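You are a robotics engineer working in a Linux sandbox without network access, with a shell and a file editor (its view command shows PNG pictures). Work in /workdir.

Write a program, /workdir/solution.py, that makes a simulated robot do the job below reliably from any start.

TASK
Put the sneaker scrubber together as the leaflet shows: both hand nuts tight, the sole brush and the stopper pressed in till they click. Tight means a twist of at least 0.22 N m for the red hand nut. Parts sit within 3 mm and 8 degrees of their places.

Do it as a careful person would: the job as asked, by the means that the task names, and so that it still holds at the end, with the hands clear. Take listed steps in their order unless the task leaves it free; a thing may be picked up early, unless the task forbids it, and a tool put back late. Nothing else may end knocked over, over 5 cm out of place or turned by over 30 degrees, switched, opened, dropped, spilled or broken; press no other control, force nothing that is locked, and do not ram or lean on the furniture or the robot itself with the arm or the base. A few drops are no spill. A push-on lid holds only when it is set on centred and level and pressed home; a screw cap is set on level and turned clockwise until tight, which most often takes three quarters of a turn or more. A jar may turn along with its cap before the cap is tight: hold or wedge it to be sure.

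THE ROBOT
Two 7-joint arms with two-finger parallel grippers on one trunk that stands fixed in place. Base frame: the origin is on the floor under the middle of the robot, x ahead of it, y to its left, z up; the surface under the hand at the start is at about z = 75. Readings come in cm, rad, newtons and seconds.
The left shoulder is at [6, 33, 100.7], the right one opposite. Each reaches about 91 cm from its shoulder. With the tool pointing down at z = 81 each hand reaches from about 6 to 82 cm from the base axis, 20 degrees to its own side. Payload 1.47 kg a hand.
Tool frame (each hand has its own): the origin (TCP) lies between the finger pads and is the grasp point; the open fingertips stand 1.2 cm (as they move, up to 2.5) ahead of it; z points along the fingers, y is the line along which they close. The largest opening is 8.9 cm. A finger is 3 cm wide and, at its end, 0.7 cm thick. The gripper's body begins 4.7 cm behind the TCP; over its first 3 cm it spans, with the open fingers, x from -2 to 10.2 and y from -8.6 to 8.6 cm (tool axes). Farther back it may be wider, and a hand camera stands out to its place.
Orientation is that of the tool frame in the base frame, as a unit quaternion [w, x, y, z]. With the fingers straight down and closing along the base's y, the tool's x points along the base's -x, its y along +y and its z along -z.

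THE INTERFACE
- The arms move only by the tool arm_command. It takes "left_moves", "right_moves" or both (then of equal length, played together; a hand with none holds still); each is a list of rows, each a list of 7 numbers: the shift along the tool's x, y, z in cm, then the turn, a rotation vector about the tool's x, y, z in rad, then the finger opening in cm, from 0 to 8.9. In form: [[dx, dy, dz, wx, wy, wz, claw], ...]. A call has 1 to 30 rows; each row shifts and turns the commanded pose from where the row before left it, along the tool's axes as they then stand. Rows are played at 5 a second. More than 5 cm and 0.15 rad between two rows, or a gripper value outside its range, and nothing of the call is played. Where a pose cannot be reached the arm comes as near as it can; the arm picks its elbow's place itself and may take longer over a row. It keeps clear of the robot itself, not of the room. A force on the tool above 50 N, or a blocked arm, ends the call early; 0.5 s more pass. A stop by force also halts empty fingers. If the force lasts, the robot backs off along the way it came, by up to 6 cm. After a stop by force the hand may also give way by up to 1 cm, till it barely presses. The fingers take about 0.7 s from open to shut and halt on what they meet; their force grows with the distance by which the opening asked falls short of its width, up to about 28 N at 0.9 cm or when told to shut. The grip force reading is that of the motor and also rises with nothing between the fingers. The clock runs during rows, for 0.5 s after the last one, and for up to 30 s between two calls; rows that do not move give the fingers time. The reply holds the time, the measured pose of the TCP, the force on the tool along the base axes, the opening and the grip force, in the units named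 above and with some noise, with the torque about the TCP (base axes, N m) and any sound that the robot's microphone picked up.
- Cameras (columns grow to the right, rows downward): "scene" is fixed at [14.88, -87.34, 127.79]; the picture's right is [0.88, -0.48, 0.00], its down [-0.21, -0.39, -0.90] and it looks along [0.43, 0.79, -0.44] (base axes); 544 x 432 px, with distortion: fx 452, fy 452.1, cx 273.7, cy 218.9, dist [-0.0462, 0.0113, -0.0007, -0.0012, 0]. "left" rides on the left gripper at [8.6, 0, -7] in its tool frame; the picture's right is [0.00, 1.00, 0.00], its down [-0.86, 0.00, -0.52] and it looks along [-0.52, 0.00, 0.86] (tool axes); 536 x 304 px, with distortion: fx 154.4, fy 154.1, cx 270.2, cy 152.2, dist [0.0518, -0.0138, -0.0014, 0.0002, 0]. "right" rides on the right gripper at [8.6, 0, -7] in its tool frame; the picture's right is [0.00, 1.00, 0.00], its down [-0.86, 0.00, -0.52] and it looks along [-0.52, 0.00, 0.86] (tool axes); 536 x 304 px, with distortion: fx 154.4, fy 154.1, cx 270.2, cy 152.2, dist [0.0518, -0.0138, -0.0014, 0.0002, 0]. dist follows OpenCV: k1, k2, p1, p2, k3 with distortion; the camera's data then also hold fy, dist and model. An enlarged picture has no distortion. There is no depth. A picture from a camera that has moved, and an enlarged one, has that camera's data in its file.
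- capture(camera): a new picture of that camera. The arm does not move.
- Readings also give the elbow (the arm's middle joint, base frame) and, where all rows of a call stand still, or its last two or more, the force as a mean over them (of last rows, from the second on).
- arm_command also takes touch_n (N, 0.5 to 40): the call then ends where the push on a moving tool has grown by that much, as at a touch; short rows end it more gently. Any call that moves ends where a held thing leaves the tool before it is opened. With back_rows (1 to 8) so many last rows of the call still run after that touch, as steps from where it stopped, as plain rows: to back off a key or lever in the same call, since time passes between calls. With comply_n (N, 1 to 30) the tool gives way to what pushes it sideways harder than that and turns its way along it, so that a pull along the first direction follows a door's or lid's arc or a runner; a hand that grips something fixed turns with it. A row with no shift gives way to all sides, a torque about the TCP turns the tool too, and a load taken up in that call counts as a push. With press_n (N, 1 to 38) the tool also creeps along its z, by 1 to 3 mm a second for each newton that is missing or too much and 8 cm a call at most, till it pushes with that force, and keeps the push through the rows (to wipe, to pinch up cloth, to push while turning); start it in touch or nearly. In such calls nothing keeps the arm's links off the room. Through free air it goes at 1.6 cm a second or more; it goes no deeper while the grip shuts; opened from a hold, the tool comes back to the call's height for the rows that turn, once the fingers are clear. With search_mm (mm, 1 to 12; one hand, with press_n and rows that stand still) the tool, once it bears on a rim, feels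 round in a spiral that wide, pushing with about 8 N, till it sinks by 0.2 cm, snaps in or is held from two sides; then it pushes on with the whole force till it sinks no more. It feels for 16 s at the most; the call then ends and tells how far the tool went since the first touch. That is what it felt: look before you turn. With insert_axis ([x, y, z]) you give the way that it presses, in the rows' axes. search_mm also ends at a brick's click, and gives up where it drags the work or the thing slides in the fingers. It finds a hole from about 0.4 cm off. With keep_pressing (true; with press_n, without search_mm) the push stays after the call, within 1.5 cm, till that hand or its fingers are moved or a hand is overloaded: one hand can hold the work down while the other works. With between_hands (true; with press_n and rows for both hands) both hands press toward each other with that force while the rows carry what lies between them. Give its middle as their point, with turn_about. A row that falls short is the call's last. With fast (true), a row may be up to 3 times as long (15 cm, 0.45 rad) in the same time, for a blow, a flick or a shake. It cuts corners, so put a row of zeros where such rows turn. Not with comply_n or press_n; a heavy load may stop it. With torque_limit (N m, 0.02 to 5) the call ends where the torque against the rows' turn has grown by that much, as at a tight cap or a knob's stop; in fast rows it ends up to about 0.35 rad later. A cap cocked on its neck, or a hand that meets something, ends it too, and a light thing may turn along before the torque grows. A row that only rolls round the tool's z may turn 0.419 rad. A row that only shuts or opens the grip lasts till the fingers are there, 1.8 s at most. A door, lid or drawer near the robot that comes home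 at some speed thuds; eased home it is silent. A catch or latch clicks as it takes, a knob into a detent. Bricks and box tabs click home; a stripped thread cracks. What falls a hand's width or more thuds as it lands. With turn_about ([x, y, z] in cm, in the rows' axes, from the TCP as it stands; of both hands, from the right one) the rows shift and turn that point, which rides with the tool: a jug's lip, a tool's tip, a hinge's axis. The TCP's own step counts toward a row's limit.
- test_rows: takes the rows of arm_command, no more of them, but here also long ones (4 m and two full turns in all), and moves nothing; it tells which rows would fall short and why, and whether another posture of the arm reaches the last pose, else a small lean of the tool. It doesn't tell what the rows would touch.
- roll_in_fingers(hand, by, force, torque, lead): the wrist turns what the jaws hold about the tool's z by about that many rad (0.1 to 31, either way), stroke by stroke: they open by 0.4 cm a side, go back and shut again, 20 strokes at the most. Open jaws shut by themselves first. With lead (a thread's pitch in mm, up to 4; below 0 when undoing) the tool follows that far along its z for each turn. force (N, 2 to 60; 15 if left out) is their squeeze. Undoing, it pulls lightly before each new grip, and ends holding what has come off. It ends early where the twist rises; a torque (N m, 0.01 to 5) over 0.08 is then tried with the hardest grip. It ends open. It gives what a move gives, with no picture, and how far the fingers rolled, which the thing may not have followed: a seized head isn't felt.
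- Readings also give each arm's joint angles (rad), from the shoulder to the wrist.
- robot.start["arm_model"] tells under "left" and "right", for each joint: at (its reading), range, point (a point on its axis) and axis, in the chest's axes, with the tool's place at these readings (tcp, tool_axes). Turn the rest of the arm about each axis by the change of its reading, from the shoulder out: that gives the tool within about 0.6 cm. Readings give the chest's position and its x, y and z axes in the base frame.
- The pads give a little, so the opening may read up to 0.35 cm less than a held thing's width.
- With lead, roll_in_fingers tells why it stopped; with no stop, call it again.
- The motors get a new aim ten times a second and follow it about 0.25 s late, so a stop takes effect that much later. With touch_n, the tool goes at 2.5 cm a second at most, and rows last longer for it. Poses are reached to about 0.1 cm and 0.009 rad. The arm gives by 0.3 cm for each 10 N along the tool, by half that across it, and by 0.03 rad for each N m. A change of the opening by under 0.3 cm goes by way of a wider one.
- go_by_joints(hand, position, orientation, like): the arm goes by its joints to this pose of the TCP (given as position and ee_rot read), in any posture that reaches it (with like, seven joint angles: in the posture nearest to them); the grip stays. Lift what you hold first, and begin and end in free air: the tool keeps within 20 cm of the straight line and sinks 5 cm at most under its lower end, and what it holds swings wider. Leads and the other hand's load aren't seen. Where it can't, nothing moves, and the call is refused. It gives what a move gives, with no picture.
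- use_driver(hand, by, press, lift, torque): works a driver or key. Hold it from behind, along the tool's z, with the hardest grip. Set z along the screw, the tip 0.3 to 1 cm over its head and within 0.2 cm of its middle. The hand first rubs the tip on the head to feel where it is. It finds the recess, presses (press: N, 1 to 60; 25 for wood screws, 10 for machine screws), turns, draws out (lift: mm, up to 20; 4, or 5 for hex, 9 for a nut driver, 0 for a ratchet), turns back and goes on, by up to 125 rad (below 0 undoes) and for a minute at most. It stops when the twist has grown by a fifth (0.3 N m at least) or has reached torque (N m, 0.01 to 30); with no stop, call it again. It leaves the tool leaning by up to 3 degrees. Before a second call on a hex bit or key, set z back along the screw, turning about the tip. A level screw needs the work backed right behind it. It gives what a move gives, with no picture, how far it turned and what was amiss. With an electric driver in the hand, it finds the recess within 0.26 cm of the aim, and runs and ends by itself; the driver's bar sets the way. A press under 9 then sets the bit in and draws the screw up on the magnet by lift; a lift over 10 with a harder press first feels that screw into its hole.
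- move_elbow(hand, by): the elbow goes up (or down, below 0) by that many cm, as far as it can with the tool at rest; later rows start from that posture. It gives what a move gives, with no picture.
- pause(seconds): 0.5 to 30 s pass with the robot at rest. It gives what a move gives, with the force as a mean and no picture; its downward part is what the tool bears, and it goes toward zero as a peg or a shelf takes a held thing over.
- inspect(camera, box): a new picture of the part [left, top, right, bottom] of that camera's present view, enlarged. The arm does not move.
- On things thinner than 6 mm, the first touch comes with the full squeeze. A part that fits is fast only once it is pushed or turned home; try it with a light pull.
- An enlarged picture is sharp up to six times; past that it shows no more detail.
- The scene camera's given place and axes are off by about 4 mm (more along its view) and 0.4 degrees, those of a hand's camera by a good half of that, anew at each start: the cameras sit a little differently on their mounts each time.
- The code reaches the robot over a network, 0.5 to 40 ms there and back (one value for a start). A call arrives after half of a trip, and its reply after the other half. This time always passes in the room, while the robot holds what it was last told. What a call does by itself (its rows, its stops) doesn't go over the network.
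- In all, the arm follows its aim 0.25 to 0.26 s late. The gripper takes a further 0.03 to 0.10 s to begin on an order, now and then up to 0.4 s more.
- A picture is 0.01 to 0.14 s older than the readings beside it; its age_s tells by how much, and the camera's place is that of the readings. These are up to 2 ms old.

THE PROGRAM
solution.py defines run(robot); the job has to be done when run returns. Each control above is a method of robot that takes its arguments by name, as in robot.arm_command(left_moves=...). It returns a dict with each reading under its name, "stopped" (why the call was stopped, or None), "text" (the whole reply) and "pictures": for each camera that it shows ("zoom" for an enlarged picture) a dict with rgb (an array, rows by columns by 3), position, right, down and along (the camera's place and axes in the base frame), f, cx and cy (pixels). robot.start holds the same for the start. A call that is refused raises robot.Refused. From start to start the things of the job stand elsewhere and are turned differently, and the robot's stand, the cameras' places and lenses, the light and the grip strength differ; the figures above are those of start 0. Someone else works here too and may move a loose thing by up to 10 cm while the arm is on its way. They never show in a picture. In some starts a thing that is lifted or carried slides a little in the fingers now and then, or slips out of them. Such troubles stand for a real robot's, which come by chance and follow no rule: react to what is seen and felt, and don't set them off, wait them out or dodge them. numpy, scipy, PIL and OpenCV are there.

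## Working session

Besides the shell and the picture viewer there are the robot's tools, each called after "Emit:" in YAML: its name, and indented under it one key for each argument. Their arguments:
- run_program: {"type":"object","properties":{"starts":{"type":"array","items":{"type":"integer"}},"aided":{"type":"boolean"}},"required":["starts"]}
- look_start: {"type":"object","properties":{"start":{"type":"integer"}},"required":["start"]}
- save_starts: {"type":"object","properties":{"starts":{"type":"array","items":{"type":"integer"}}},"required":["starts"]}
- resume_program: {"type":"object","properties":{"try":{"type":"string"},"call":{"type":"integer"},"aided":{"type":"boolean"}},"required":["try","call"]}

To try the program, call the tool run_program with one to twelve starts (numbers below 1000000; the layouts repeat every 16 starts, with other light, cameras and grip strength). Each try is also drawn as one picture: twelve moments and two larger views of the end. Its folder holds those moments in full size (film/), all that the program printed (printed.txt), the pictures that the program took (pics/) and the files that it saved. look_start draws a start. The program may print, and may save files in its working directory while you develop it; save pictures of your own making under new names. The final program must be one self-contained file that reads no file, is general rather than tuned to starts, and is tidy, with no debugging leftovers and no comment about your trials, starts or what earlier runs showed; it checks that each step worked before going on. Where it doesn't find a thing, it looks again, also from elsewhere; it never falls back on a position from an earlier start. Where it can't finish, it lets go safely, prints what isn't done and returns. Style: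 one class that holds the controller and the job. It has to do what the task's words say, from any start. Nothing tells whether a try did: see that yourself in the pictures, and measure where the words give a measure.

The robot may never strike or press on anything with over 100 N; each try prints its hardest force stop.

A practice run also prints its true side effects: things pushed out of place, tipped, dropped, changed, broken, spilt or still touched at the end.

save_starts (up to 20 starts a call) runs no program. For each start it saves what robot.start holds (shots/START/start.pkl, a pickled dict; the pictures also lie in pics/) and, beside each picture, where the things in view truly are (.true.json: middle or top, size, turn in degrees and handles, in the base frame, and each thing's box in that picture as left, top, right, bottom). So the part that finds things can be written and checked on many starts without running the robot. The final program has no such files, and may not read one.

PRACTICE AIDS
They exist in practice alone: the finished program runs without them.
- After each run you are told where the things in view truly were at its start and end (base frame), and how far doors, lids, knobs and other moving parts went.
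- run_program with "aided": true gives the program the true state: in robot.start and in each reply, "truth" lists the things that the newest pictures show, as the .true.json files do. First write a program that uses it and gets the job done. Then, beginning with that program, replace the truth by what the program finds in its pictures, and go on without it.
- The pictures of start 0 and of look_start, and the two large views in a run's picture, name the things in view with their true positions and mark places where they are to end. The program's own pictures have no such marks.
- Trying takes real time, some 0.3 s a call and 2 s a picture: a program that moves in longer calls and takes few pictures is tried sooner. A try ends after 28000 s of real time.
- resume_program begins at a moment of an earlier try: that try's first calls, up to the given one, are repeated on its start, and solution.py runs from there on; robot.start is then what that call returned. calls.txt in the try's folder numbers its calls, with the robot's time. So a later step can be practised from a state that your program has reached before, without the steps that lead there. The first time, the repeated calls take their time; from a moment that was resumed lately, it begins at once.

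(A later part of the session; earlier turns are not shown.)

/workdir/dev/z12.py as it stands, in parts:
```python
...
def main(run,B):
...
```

View /workdir/m1.png

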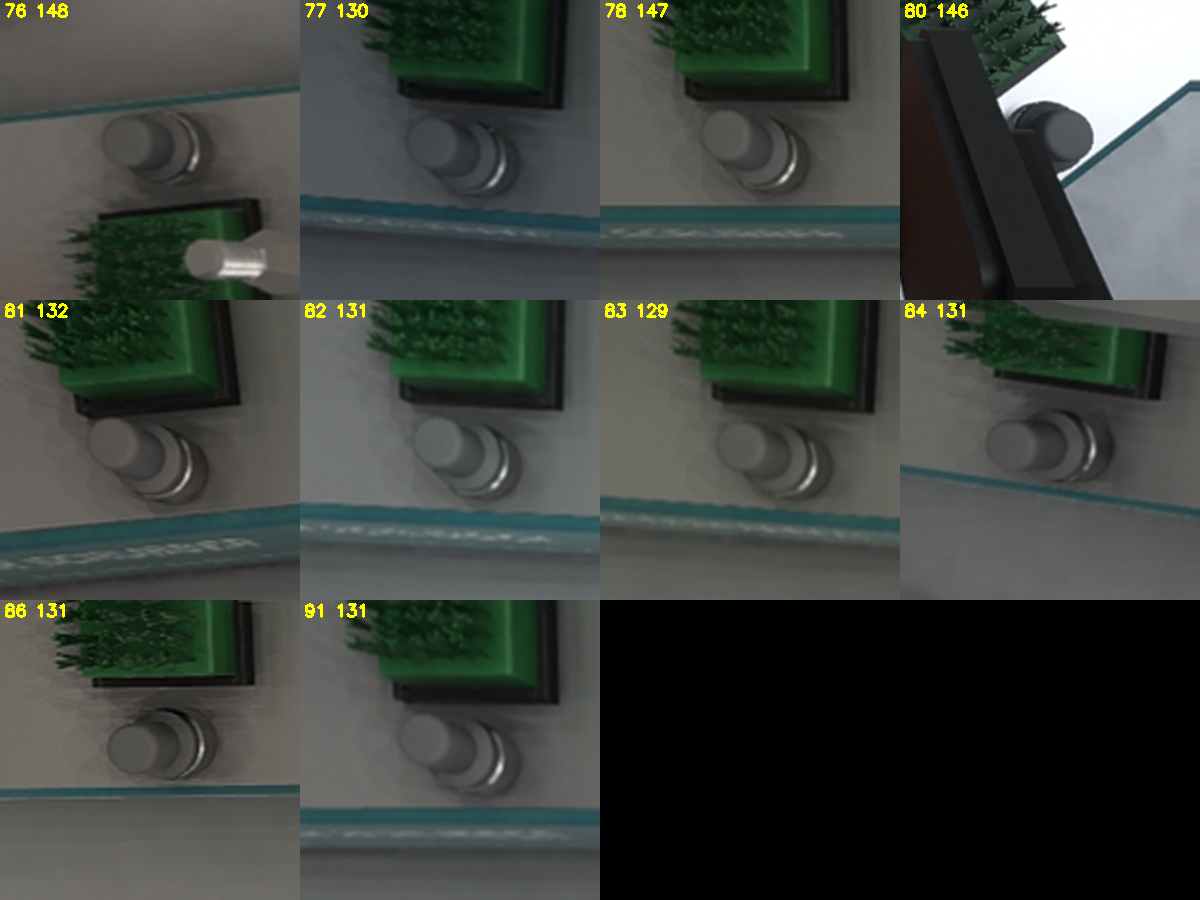

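Emit:
run_program:
  starts: [87,89,90,95]

```text
start 87: the program ran to its end; ended at 1037 s after 574 calls; force stops 0; side effects: none; picture: runs/044_start87/film.png
truly, at the start (base frame, cm): scrubber base middle [48.5, -9.2, 85.0], turned -89.0 degrees; orange splash ring middle [31.5, -13.0, 75.5], turned 36.0 degrees; orange splash ring middle [72.6, 21.2, 75.5], turned 116.0 degrees; black brush middle [48.1, 15.7, 76.6], turned -92.0 degrees; black brush middle [33.2, -43.7, 76.6], turned 132.0 degrees; yellow brush middle [34.3, -25.0, 76.6], turned -57.0 degrees; yellow brush middle [40.0, 27.4, 76.6], turned -96.0 degrees; blue spacer middle [61.6, -7.3, 75.9], turned -19.0 degrees; blue spacer middle [61.9, -41.8, 75.9], turned 21.0 degrees; white brush middle [34.4, 9.7, 76.6], turned -83.0 degrees; white brush middle [50.9, -35.1, 76.6], turned 163.0 degrees; steel clamp ring middle [50.4, -47.1, 75.4], turned -94.0 degrees; steel clamp ring middle [53.0, 25.0, 75.4], turned -112.0 degrees; red hand nut middle [56.7, 13.0, 76.2], turned -45.0 degrees; red hand nut middle [62.4, -25.6, 76.2], turned -77.0 degrees; green sole brush middle [30.7, -3.1, 76.5], turned 54.0 degrees
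truly, at the end (base frame, cm): scrubber base middle [48.5, -9.2, 85.0], turned -88.0 degrees; orange splash ring middle [48.7, -18.4, 80.9], turned 30.0 degrees; orange splash ring middle [48.3, 0.0, 80.9], turned 89.0 degrees; black brush middle [48.3, 0.0, 83.0], turned -91.0 degrees; black brush middle [48.7, -18.4, 83.0], turned 150.0 degrees; yellow brush middle [48.7, -18.4, 86.1], turned -29.0 degrees; yellow brush middle [48.3, 0.0, 86.2], turned -149.0 degrees; blue spacer middle [48.3, 0.0, 88.6], turned 29.0 degrees; blue spacer middle [48.7, -18.4, 88.6], turned 91.0 degrees; white brush middle [48.3, 0.0, 91.1], turned -89.0 degrees; white brush middle [48.8, -18.4, 91.1], turned 150.0 degrees; steel clamp ring middle [48.8, -18.4, 93.1], turned -90.0 degrees; steel clamp ring middle [48.3, 0.0, 93.1], turned -152.0 degrees; red hand nut middle [48.3, 0.0, 94.7], turned -178.0 degrees; red hand nut middle [48.8, -18.4, 94.7], turned -160.0 degrees; green sole brush middle [49.9, -9.2, 81.5], turned -88.0 degrees
The scrubber is assembled.

start 89: the program ran to its end; ended at 1034 s after 562 calls; force stops 0; side effects: none; picture: runs/044_start89/film.png
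truly, at the start (base frame, cm): scrubber base middle [61.0, -6.0, 85.0], turned -90.0 degrees; orange splash ring middle [39.7, -18.2, 75.5], turned -19.0 degrees; orange splash ring middle [68.8, 15.0, 75.5], turned -137.0 degrees; black brush middle [56.0, 17.2, 76.6], turned -68.0 degrees; black brush middle [53.0, -41.6, 76.6], turned -100.0 degrees; yellow brush middle [42.2, -27.6, 76.6], turned -79.0 degrees; yellow brush middle [49.1, 29.3, 76.6], turned 10.0 degrees; blue spacer middle [75.4, -9.6, 75.9], turned 114.0 degrees; blue spacer middle [64.2, -43.5, 75.9], turned 130.0 degrees; white brush middle [43.1, 14.8, 76.6], turned -161.0 degrees; white brush middle [53.6, -30.1, 76.6], turned 161.0 degrees; steel clamp ring middle [41.4, -44.8, 75.4], turned -161.0 degrees; steel clamp ring middle [71.4, 27.5, 75.4], turned -95.0 degrees; red hand nut middle [47.2, -9.9, 76.2], turned 173.0 degrees; red hand nut middle [46.6, -17.1, 76.2], turned -129.0 degrees; green sole brush middle [48.4, -2.1, 76.5], turned 1.0 degrees
truly, at the end (base frame, cm): scrubber base middle [61.0, -6.0, 85.0], turned -90.0 degrees; orange splash ring middle [61.0, -15.2, 80.9], turned -31.0 degrees; orange splash ring middle [61.0, 3.2, 80.9], turned -152.0 degrees; black brush middle [61.0, 3.2, 83.0], turned -91.0 degrees; black brush middle [61.0, -15.2, 83.0], turned -92.0 degrees; yellow brush middle [61.0, -15.2, 86.2], turned -30.0 degrees; yellow brush middle [61.0, 3.2, 86.2], turned -33.0 degrees; blue spacer middle [61.0, 3.2, 88.6], turned 148.0 degrees; blue spacer middle [61.0, -15.2, 88.7], turned 148.0 degrees; white brush middle [61.0, 3.2, 91.1], turned -153.0 degrees; white brush middle [61.0, -15.2, 91.1], turned 148.0 degrees; steel clamp ring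 middle [60.9, -15.2, 93.1], turned -92.0 degrees; steel clamp ring middle [61.0, 3.1, 93.1], turned -153.0 degrees; red hand nut middle [61.0, 3.2, 94.7], turned 62.0 degrees; red hand nut middle [61.0, -15.2, 94.7], turned 135.0 degrees; green sole brush middle [62.4, -6.0, 81.5], turned -90.0 degrees
The scrubber is assembled.

start 90: the program ran to its end; ended at 1073 s after 616 calls; force stops 0; side effects: none; picture: runs/044_start90/film.png
truly, at the start (base frame, cm): scrubber base middle [67.7, -5.7, 85.0], turned 92.0 degrees; orange splash ring middle [50.4, -20.3, 75.5], turned 175.0 degrees; orange splash ring middle [80.6, 21.0, 75.5], turned 156.0 degrees; black brush middle [57.2, 16.2, 76.6], turned -70.0 degrees; black brush middle [54.7, -41.0, 76.6], turned 162.0 degrees; yellow brush middle [41.8, -42.2, 76.6], turned 25.0 degrees; yellow brush middle [53.5, 31.0, 76.6], turned -151.0 degrees; blue spacer middle [40.5, 0.8, 75.9], turned -97.0 degrees; blue spacer middle [70.8, -44.4, 75.9], turned -46.0 degrees; white brush middle [42.4, 20.1, 76.6], turned -84.0 degrees; white brush middle [60.1, -29.1, 76.6], turned -104.0 degrees; steel clamp ring middle [48.0, -13.3, 75.4], turned -55.0 degrees; steel clamp ring middle [63.3, 27.2, 75.4], turned 108.0 degrees; red hand nut middle [36.7, 6.8, 76.2], turned 0.0 degrees; red hand nut middle [50.9, -28.9, 76.2], turned 28.0 degrees; green sole brush middle [52.6, 0.4, 76.5], turned 104.0 degrees
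truly, at the end (base frame, cm): scrubber base middle [67.7, -5.7, 85.0], turned 92.0 degrees; orange splash ring middle [68.0, -14.9, 80.9], turned 150.0 degrees; orange splash ring middle [67.3, 3.5, 80.9], turned 152.0 degrees; black brush middle [67.4, 3.5, 83.0], turned -89.0 degrees; black brush middle [68.1, -14.9, 83.0], turned -151.0 degrees; yellow brush middle [68.1, -14.9, 86.2], turned 90.0 degrees; yellow brush middle [67.4, 3.5, 86.2], turned 152.0 degrees; blue spacer middle [67.4, 3.5, 88.6], turned -90.0 degrees; blue spacer middle [68.1, -14.9, 88.6], turned -30.0 degrees; white brush middle [67.4, 3.5, 91.1], turned -90.0 degrees; white brush middle [68.1, -14.9, 91.1], turned -89.0 degrees; steel clamp ring middle [68.2, -14.9, 93.1], turned -30.0 degrees; steel clamp ring middle [67.4, 3.4, 93.1], turned 90.0 degrees; red hand nut middle [67.4, 3.5, 94.7], turned -99.0 degrees; red hand nut middle [68.1, -14.9, 94.7], turned -53.0 degrees; green sole brush middle [66.3, -5.8, 81.5], turned 92.0 degrees
The scrubber is assembled.

start 95: the program ran to its end; ended at 1130 s after 633 calls; force stops 0; side effects: none; picture: runs/044_start95/film.png
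truly, at the start (base frame, cm): scrubber base middle [51.0, -6.0, 85.0], turned -90.0 degrees; orange splash ring middle [36.8, -18.3, 75.5], turned 72.0 degrees; orange splash ring middle [58.3, 18.8, 75.5], turned 123.0 degrees; black brush middle [46.8, 16.1, 76.6], turned -76.0 degrees; black brush middle [48.5, -40.4, 76.6], turned 93.0 degrees; yellow brush middle [33.1, -33.6, 76.6], turned -23.0 degrees; yellow brush middle [37.7, 29.9, 76.6], turned 30.0 degrees; blue spacer middle [37.7, 8.1, 75.9], turned -43.0 degrees; blue spacer middle [68.1, -25.1, 75.9], turned 34.0 degrees; white brush middle [35.0, 16.5, 76.6], turned -73.0 degrees; white brush middle [44.6, -28.0, 76.6], turned -106.0 degrees; steel clamp ring middle [39.6, -4.4, 75.4], turned 9.0 degrees; steel clamp ring middle [49.1, 33.7, 75.4], turned 14.0 degrees; red hand nut middle [29.0, 24.4, 76.2], turned -86.0 degrees; red hand nut middle [61.7, -0.4, 76.2], turned -15.0 degrees; green sole brush middle [31.5, -1.1, 76.5], turned -46.0 degrees
truly, at the end (base frame, cm): scrubber base middle [51.0, -6.0, 85.0], turned -90.0 degrees; orange splash ring middle [51.0, -15.2, 80.9], turned 89.0 degrees; orange splash ring middle [51.0, 3.2, 80.9], turned 87.0 degrees; black brush middle [51.0, 3.2, 83.0], turned -91.0 degrees; black brush middle [51.0, -15.2, 83.0], turned 89.0 degrees; yellow brush middle [51.0, -15.2, 86.2], turned 30.0 degrees; yellow brush middle [51.0, 3.2, 86.2], turned -32.0 degrees; blue spacer middle [51.0, 3.2, 88.6], turned -32.0 degrees; blue spacer middle [50.9, -15.2, 88.6], turned 88.0 degrees; white brush middle [51.0, 3.2, 91.1], turned -92.0 degrees; white brush middle [51.0, -15.2, 91.1], turned -90.0 degrees; steel clamp ring middle [51.1, -15.2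, 93.1], turned -32.0 degrees; steel clamp ring middle [51.0, 3.1, 93.1], turned -34.0 degrees; red hand nut middle [51.0, 3.2, 94.7], turned 135.0 degrees; red hand nut middle [51.0, -15.2, 94.7], turned -152.0 degrees; green sole brush middle [52.4, -6.0, 81.5], turned 90.0 degrees
orange ring: the hand met something
white brush: it is not seen on its spindle
The scrubber is assembled.
```

```bash
cd /workdir && python3 -c "
from dev import z12
z12.main('044',{87:(48.5,-9.2,-88),89:(61,-6,-90),90:(67.7,-5.7,92),95:(51,-6,-90)})"; cp m1.png m2.png; for r in 044_start95 043_start85 043_start76 043_start77 043_start82 043_start91; do echo "== $r"; python3 -m dev.pics $r | sed 's/ f[0-9]*//g' | cut -c290-1900; done; cmp solution.py solution_043.py && cmp solution.py runs/044_start95/solution.py && echo same
```

```text
== 044_start95
50 27,11 z94 | 56 46,-6 z97 | 64 51,-4 z120 | 67 31,-2 z110 | 71 31,-2 z91 | 77 59,-6 z94 | 84 51,-4 z120 | 87 37,-18 z111 | 91 37,-18 z93 | 97 51,-4 z120 | 99 37,-18 z117 | 103 31,-20 z111 | 107 31,-20 z93 | 113 51,-15 z110 | 120 51,-15 z113 | 123 51,-4 z120 | 126 59,19 z111 | 130 58,19 z93 | 136 52,4 z110 | 143 51,3 z112 | 146 51,-4 z120 | 149 49,-40 z114 | 153 48,-40 z95 | 159 51,-15 z112 | 166 51,-15 z112 | 169 51,-4 z120 | 172 47,16 z113 | 176 47,16 z95 | 182 50,3 z112 | 189 51,3 z112 | 192 51,-4 z120 | 195 33,-34 z113 | 199 33,-34 z95 | 205 51,-15 z112 | 212 51,-15 z113 | 215 51,-4 z120 | 218 38,30 z113 | 222 38,30 z95 | 228 50,3 z112 | 235 51,3 z112 | 238 51,-4 z120 | 241 68,-25 z112 | 245 68,-25 z93 | 251 51,-15 z110 | 258 51,-15 z112 | 261 51,-4 z120 | 264 38,8 z112 | 268 38,8 z93 | 274 50,3 z110 | 281 51,3 z112 | 284 51,-4 z120 | 287 45,-28 z113 | 291 45,-28 z95 | 297 51,-15 z112 | 304 51,-15 z113 | 307 51,-4 z120 | 310 35,17 z113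 | 314 35,16 z95 | 321 51,3 z112 | 323 51,3 z116 | 325 51,3 z120 | 328 51,-4 z120 | 330 36,17 z117 | 334 35,17 z113 | 338 35,16 z94 | 348 51,-4 z120 | 350 36,3 z117 | 354 33,3 z113 | 358 33,3 z95 | 364 50,3 z112 | 371 51,3 z112 | 374 51,-4 z120 | 377 40,-4 z111 | 381 40,-4 z93 | 387 51,-15 z110 | 394 51,-15 z113 | 397 51,-4 z120 | 400 49,34 z111 | 404 49,34 z93 | 410 50,3 z110 | 417 51,3 z112 | 420 51,-4 z120 | 423 62,-1 z111 | 427 61,-1 z92 | 433 38,-14 z108 | 439 51,-15 z113 | 526 51,-4 z120 | 529 29,24 z112 | 533 29,24 z93 | 539 51,3 z110 | 546 51,3 z112
== 043_start85
0 72,7 z94 | 56 54,-4 z96 | 63 61,-4 z120 | 66 41,0 z110 | 70 40,-0 z91 | 76 67,-6 z94 | 84 61,-4 z120 | 87 38,-13 z111 | 91 38,-13 z93 | 97 59,-15 z110 | 104 60,-16 z113 | 107 61,-4 z120 | 110 72,22 z111 | 114 72,22 z93 | 120 60,4 z110 | 127 60,3 z112 | 130 61,-4 z120 | 133 45,-44 z113 | 137 45,-44 z95 | 143 60,-15 z113 | 145 60,-15 z116 | 147 60,-15 z120 | 150 61,-4 z120 | 152 45,-44 z117 | 155 50,-42 z117 | 158 36,-42 z117 | 161 50,-18 z117 | 164 36,-18 z117 | 167 63,-42 z117 | 170 63,-18 z117 | 173 50,6 z117 | 176 36,6 z117 | 179 63,6 z117 | 182 76,-42 z117 | 185 76,-18 z117 | 188 50,26 z117 | 191 36,26 z117 | 194 63,26 z117 | 197 76,6 z117 | 200 89,-42 z118 | 203 89,-18 z119 | 206 76,26 z117 | 209 89,6 z119 | 212 89,26 z119 | 216 61,22 z113 | 220 61,22 z95 | 226 60,-15 z112 | 233 60,-15 z113 | 236 61,-4 z120 | 238 61,22 z117 | 241 63,26 z117 | 244 63,6 z117 | 247 50,26 z117 | 250 50,6 z117 | 253 76,26 z117 | 256 76,6 z117 | 259 63,-18 z117 | 262 50,-18 z117 | 265 76,-18 z117 | 268 36,26 z117 | 271 36,6 z117 | 274 89,26 z119 | 277 89,6 z119 | 280 36,-18 z117 | 283 63,-42 z117 | 286 89,-18 z119 | 289 50,-42 z117 | 292 76,-42 z117 | 295 36,-42 z117 | 298 89,-42 z119 | 300 61,-4 z120 | 302 61,21 z117 |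 305 63,26 z117 | 308 63,6 z117 | 311 50,26 z117 | 314 50,6 z117 | 317 76,26 z117 | 320 76,6 z117 | 323 63,-18 z117 | 326 50,-18 z117 | 329 76,-18 z117 | 332 36,26 z117 | 335 36,6 z117 | 338 89,26 z119 | 341 89,6 z119 | 344 36,-18 z117 | 347 63,-42 z117 | 350 89,-18 z119 | 353 50,-42 z117 | 356 76,-42 z117 | 359 36,-42 z117 | 362 89,-42 z119 | 364 61,-4 z120 | 366 61,22 z117 | 369 63,26
== 043_start76
 50 28,-17 z94 | 55 50,-5 z120 | 57 36,-17 z117 | 61 33,-16 z113 | 65 33,-16 z94 | 71 54,-6 z97 | 78 50,-5 z120 | 81 32,3 z110 | 85 32,3 z92 | 91 42,-7 z95 | 98 50,-5 z120 | 101 56,17 z111 | 105 55,16 z93 | 111 48,3 z110 | 118 48,2 z112 | 121 50,-5 z120 | 124 37,-4 z111 | 128 37,-4 z93 | 134 51,-16 z110 | 141 51,-16 z112 | 144 50,-5 z120 | 147 65,32 z113 | 151 65,32 z95 | 158 48,2 z112 | 160 48,2 z116 | 162 48,2 z120 | 165 50,-5 z120 | 167 65,26 z117 | 171 68,34 z113 | 175 68,34 z95 | 181 48,2 z112 | 188 49,2 z112 | 191 50,-5 z120 | 194 38,-42 z113 | 198 38,-42 z95 | 204 51,-16 z112 | 211 51,-16 z113 | 214 50,-5 z120 | 217 50,35 z113 | 221 50,35 z95 | 227 48,2 z112 | 234 49,2 z112 | 237 50,-5 z120 | 240 52,-42 z113 | 244 52,-42 z95 | 250 51,-16 z112 | 257 51,-16 z113 | 260 50,-5 z120 | 263 38,10 z112 | 267 38,10 z93 | 273 48,2 z110 | 280 49,2 z113 | 283 50,-5 z120 | 286 62,-13 z111 | 290 62,-14 z91 | 296 43,-26 z108 | 303 50,-16 z113 | 306 50,-5 z120 | 309 29,22 z113 | 313 29,22 z95 | 319 48,2 z112 | 326 49,2 z112 | 329 50,-5 z120 | 332 50,-31 z114 | 336 50,-31 z95 | 342 51,-16 z112 | 349 51,-16 z113 | 352 50,-5 z120 | 355 41,20 z111 | 359 41,21 z93 | 365 48,2 z110 | 372 49,2 z113 | 375 50,-5 z120 | 378 64,-37 z111 | 382 64,-37 z93 | 388 50,-16 z110 | 397 50,-15 z113 | 400 50,-5 z120 | 403 61,3 z111 | 407 61,3 z92 | 413 39,-5 z109 | 420 48,3 z113 | 501 50,-5 z120 | 504 37,-12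 z112 | 508 36,-11 z93 | 514 51,-16 z110 | 521 51,-16 z113
== 043_start77
50 75,-3 z93 | 56 58,-9 z96 | 63 66,-4 z120 | 66 49,-14 z110 | 70 48,-14 z92 | 76 58,-5 z94 | 83 66,-4 z120 | 86 68,-37 z111 | 90 68,-37 z93 | 96 64,-17 z110 | 103 64,-15 z112 | 106 66,-4 z120 | 109 78,16 z112 | 113 77,16 z93 | 119 65,4 z110 | 126 65,3 z113 | 129 66,-4 z120 | 132 50,-44 z113 | 136 49,-44 z95 | 142 63,-14 z112 | 149 64,-15 z113 | 152 66,-4 z120 | 155 64,21 z113 | 159 63,21 z95 | 165 65,4 z112 | 172 65,3 z112 | 175 66,-4 z120 | 178 48,-29 z113 | 182 48,-30 z95 | 188 63,-14 z112 | 195 64,-15 z112 | 198 66,-4 z120 | 202 75,36 z114 | 206 75,36 z95 | 212 65,3 z112 | 219 65,3 z112 | 222 66,-4 z120 | 225 75,-28 z112 | 229 76,-28 z93 | 235 65,-17 z110 | 242 64,-15 z113 | 245 66,-4 z120 | 248 51,-20 z112 | 252 51,-20 z93 | 258 63,4 z110 | 265 65,4 z113 | 268 66,-4 z120 | 271 63,-28 z113 | 275 63,-29 z95 | 281 62,-15 z112 | 288 63,-15 z112 | 291 66,-4 z120 | 294 49,13 z113 | 298 49,13 z95 | 304 65,3 z112 | 311 65,3 z112 | 314 66,-4 z120 | 317 70,-48 z111 | 321 70,-48 z93 | 328 63,-15 z112 | 330 64,-15 z116 | 332 63,-15 z120 | 335 66,-4 z120 | 337 70,-48 z117 | 341 70,-49 z109 | 345 70,-48 z92 | 355 66,-4 z120 | 357 47,-20 z117 | 361 47,-19 z111 | 365 47,-19 z93 | 371 63,-14 z110 | 378 63,-14 z113 | 381 66,-4 z120 | 384 46,27 z111 | 388 46,27 z93 | 394 65,3 z110 | 401 65,3 z112 | 404 66,-4 z120 | 407 75,-35 z112 | 411 75,-35 z93 | 417 63,-16 z110 | 423 63,-15 z113 | 519 66,-4 z120 | 522 46,5 z112 | 526 45,5 z93 | 532 65,3 z110 | 539 65,3 z112
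== 043_start82
 50 54,-12 z94 | 56 61,-7 z97 | 63 68,-6 z120 | 66 42,6 z112 | 70 42,6 z93 | 76 65,-7 z96 | 83 68,-6 z120 | 86 55,7 z111 | 90 55,7 z93 | 96 65,-16 z110 | 103 66,-17 z112 | 106 68,-6 z120 | 109 59,39 z111 | 113 59,39 z93 | 120 67,2 z112 | 122 67,2 z116 | 124 67,2 z120 | 127 68,-6 z120 | 129 59,26 z117 | 133 59,39 z111 | 137 59,39 z92 | 147 68,-5 z120 | 149 49,11 z117 | 153 49,11 z111 | 157 49,11 z93 | 163 66,2 z110 | 170 67,2 z112 | 173 68,-6 z120 | 176 55,-29 z113 | 180 55,-29 z95 | 186 65,-16 z112 | 193 66,-17 z113 | 196 68,-5 z120 | 199 60,22 z113 | 203 60,22 z95 | 209 67,2 z112 | 216 67,1 z112 | 219 68,-6 z120 | 222 39,-16 z113 | 226 39,-16 z95 | 232 65,-16 z112 | 239 66,-17 z113 | 242 68,-5 z120 | 245 46,41 z113 | 249 46,41 z95 | 256 67,2 z112 | 258 67,2 z116 | 260 67,2 z120 | 263 68,-5 z120 | 265 46,26 z117 | 269 48,42 z113 | 273 47,42 z94 | 283 68,-5 z120 | 285 57,19 z117 | 289 57,19 z113 | 293 57,19 z95 | 299 67,2 z112 | 306 67,1 z113 | 309 68,-5 z120 | 312 73,-29 z111 | 316 73,-29 z93 | 322 65,-17 z110 | 329 66,-17 z112 | 332 68,-6 z120 | 335 37,20 z112 | 339 37,20 z93 | 345 66,2 z110 | 352 67,2 z113 | 355 68,-5 z120 | 358 42,-38 z113 | 362 42,-38 z95 | 368 65,-16 z112 | 375 66,-17 z113 | 378 68,-5 z120 | 381 46,23 z113 | 385 46,22 z95 | 391 67,2 z112 | 398 67,2 z112 | 401 68,-5 z120 | 404 50,-6 z111 | 408 50,-6 z93 | 414 65,-16 z110 | 421 66,-17 z113 | 424 68,-5 z120 | 427 72,32 z111 | 431 72,33 z93 | 437 67,2 z110 | 444 67,2 z113 | 447 68,-6 z120 | 450 55,-19 z112 | 454 55,-19 z93 | 460 65,-17 z110 | 466 66,-17 z112 | 555 68,-6 z120 | 558 42,31 z112 | 562 42,31 z93 | 568 66,
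== 043_start91
0 55,9 z94 | 56 61,-1 z97 | 64 68,2 z120 | 67 45,0 z110 | 71 45,-1 z92 | 77 61,-1 z94 | 84 68,2 z120 | 87 46,-8 z111 | 91 46,-8 z93 | 97 66,-9 z110 | 104 66,-10 z112 | 107 68,1 z120 | 110 83,31 z111 | 114 82,31 z93 | 120 66,9 z110 | 127 66,8 z112 | 130 68,2 z120 | 133 76,-34 z113 | 137 76,-34 z95 | 143 65,-11 z112 | 150 66,-10 z112 | 153 67,1 z120 | 156 73,21 z113 | 160 73,21 z95 | 166 66,9 z112 | 173 66,8 z113 | 176 67,1 z120 | 179 49,-24 z113 | 183 49,-24 z95 | 189 66,-10 z113 | 191 66,-10 z116 | 193 66,-10 z120 | 196 67,1 z120 | 198 49,-24 z117 | 202 49,-24 z113 | 206 49,-24 z94 | 216 67,1 z120 | 218 46,-12 z117 | 222 47,-11 z113 | 226 47,-11 z95 | 232 65,-10 z112 | 239 66,-10 z113 | 242 68,1 z120 | 245 54,43 z113 | 249 54,43 z95 | 255 66,8 z112 | 262 66,8 z113 | 265 67,2 z120 | 268 76,-0 z111 | 272 76,-0 z91 | 278 54,-8 z108 | 285 66,-10 z113 | 288 67,1 z120 | 291 49,9 z112 | 295 49,9 z93 | 301 66,8 z110 | 308 66,8 z113 | 311 68,1 z120 | 314 62,-28 z113 | 318 62,-28 z95 | 324 65,-11 z112 | 331 66,-10 z113 | 334 68,1 z120 | 337 45,19 z113 | 341 45,18 z95 | 347 66,8 z112 | 354 66,8 z112 | 357 68,2 z120 | 360 55,-3 z111 | 364 55,-3 z93 | 370 66,-10 z110 | 377 66,-10 z112 | 380 67,1 z120 | 383 64,37 z112 | 387 64,37 z93 | 393 66,9 z110 | 400 66,8 z112 | 403 67,1 z120 | 406 78,-16 z112 | 410 77,-16 z92 | 416 55,-13 z109 | 423 66,-10 z112 | 532 67,2 z120 | 535 56,-14 z112 | 539 55,-15 z93 | 545 65,8 z110 | 552 66,8 z112
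same
```

View /workdir/m2.png

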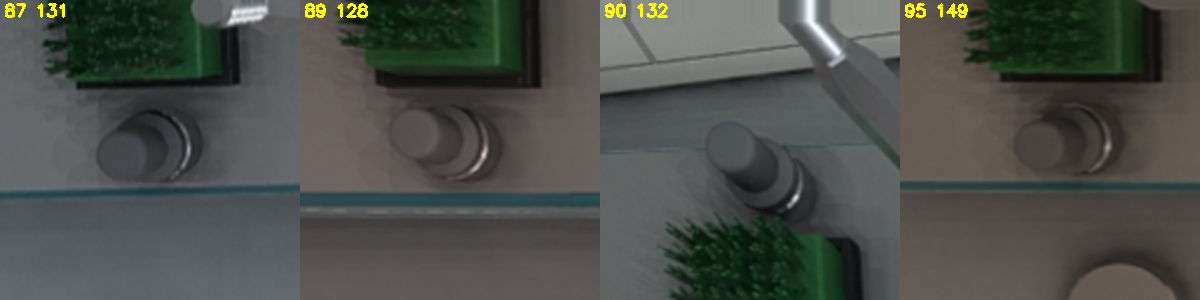

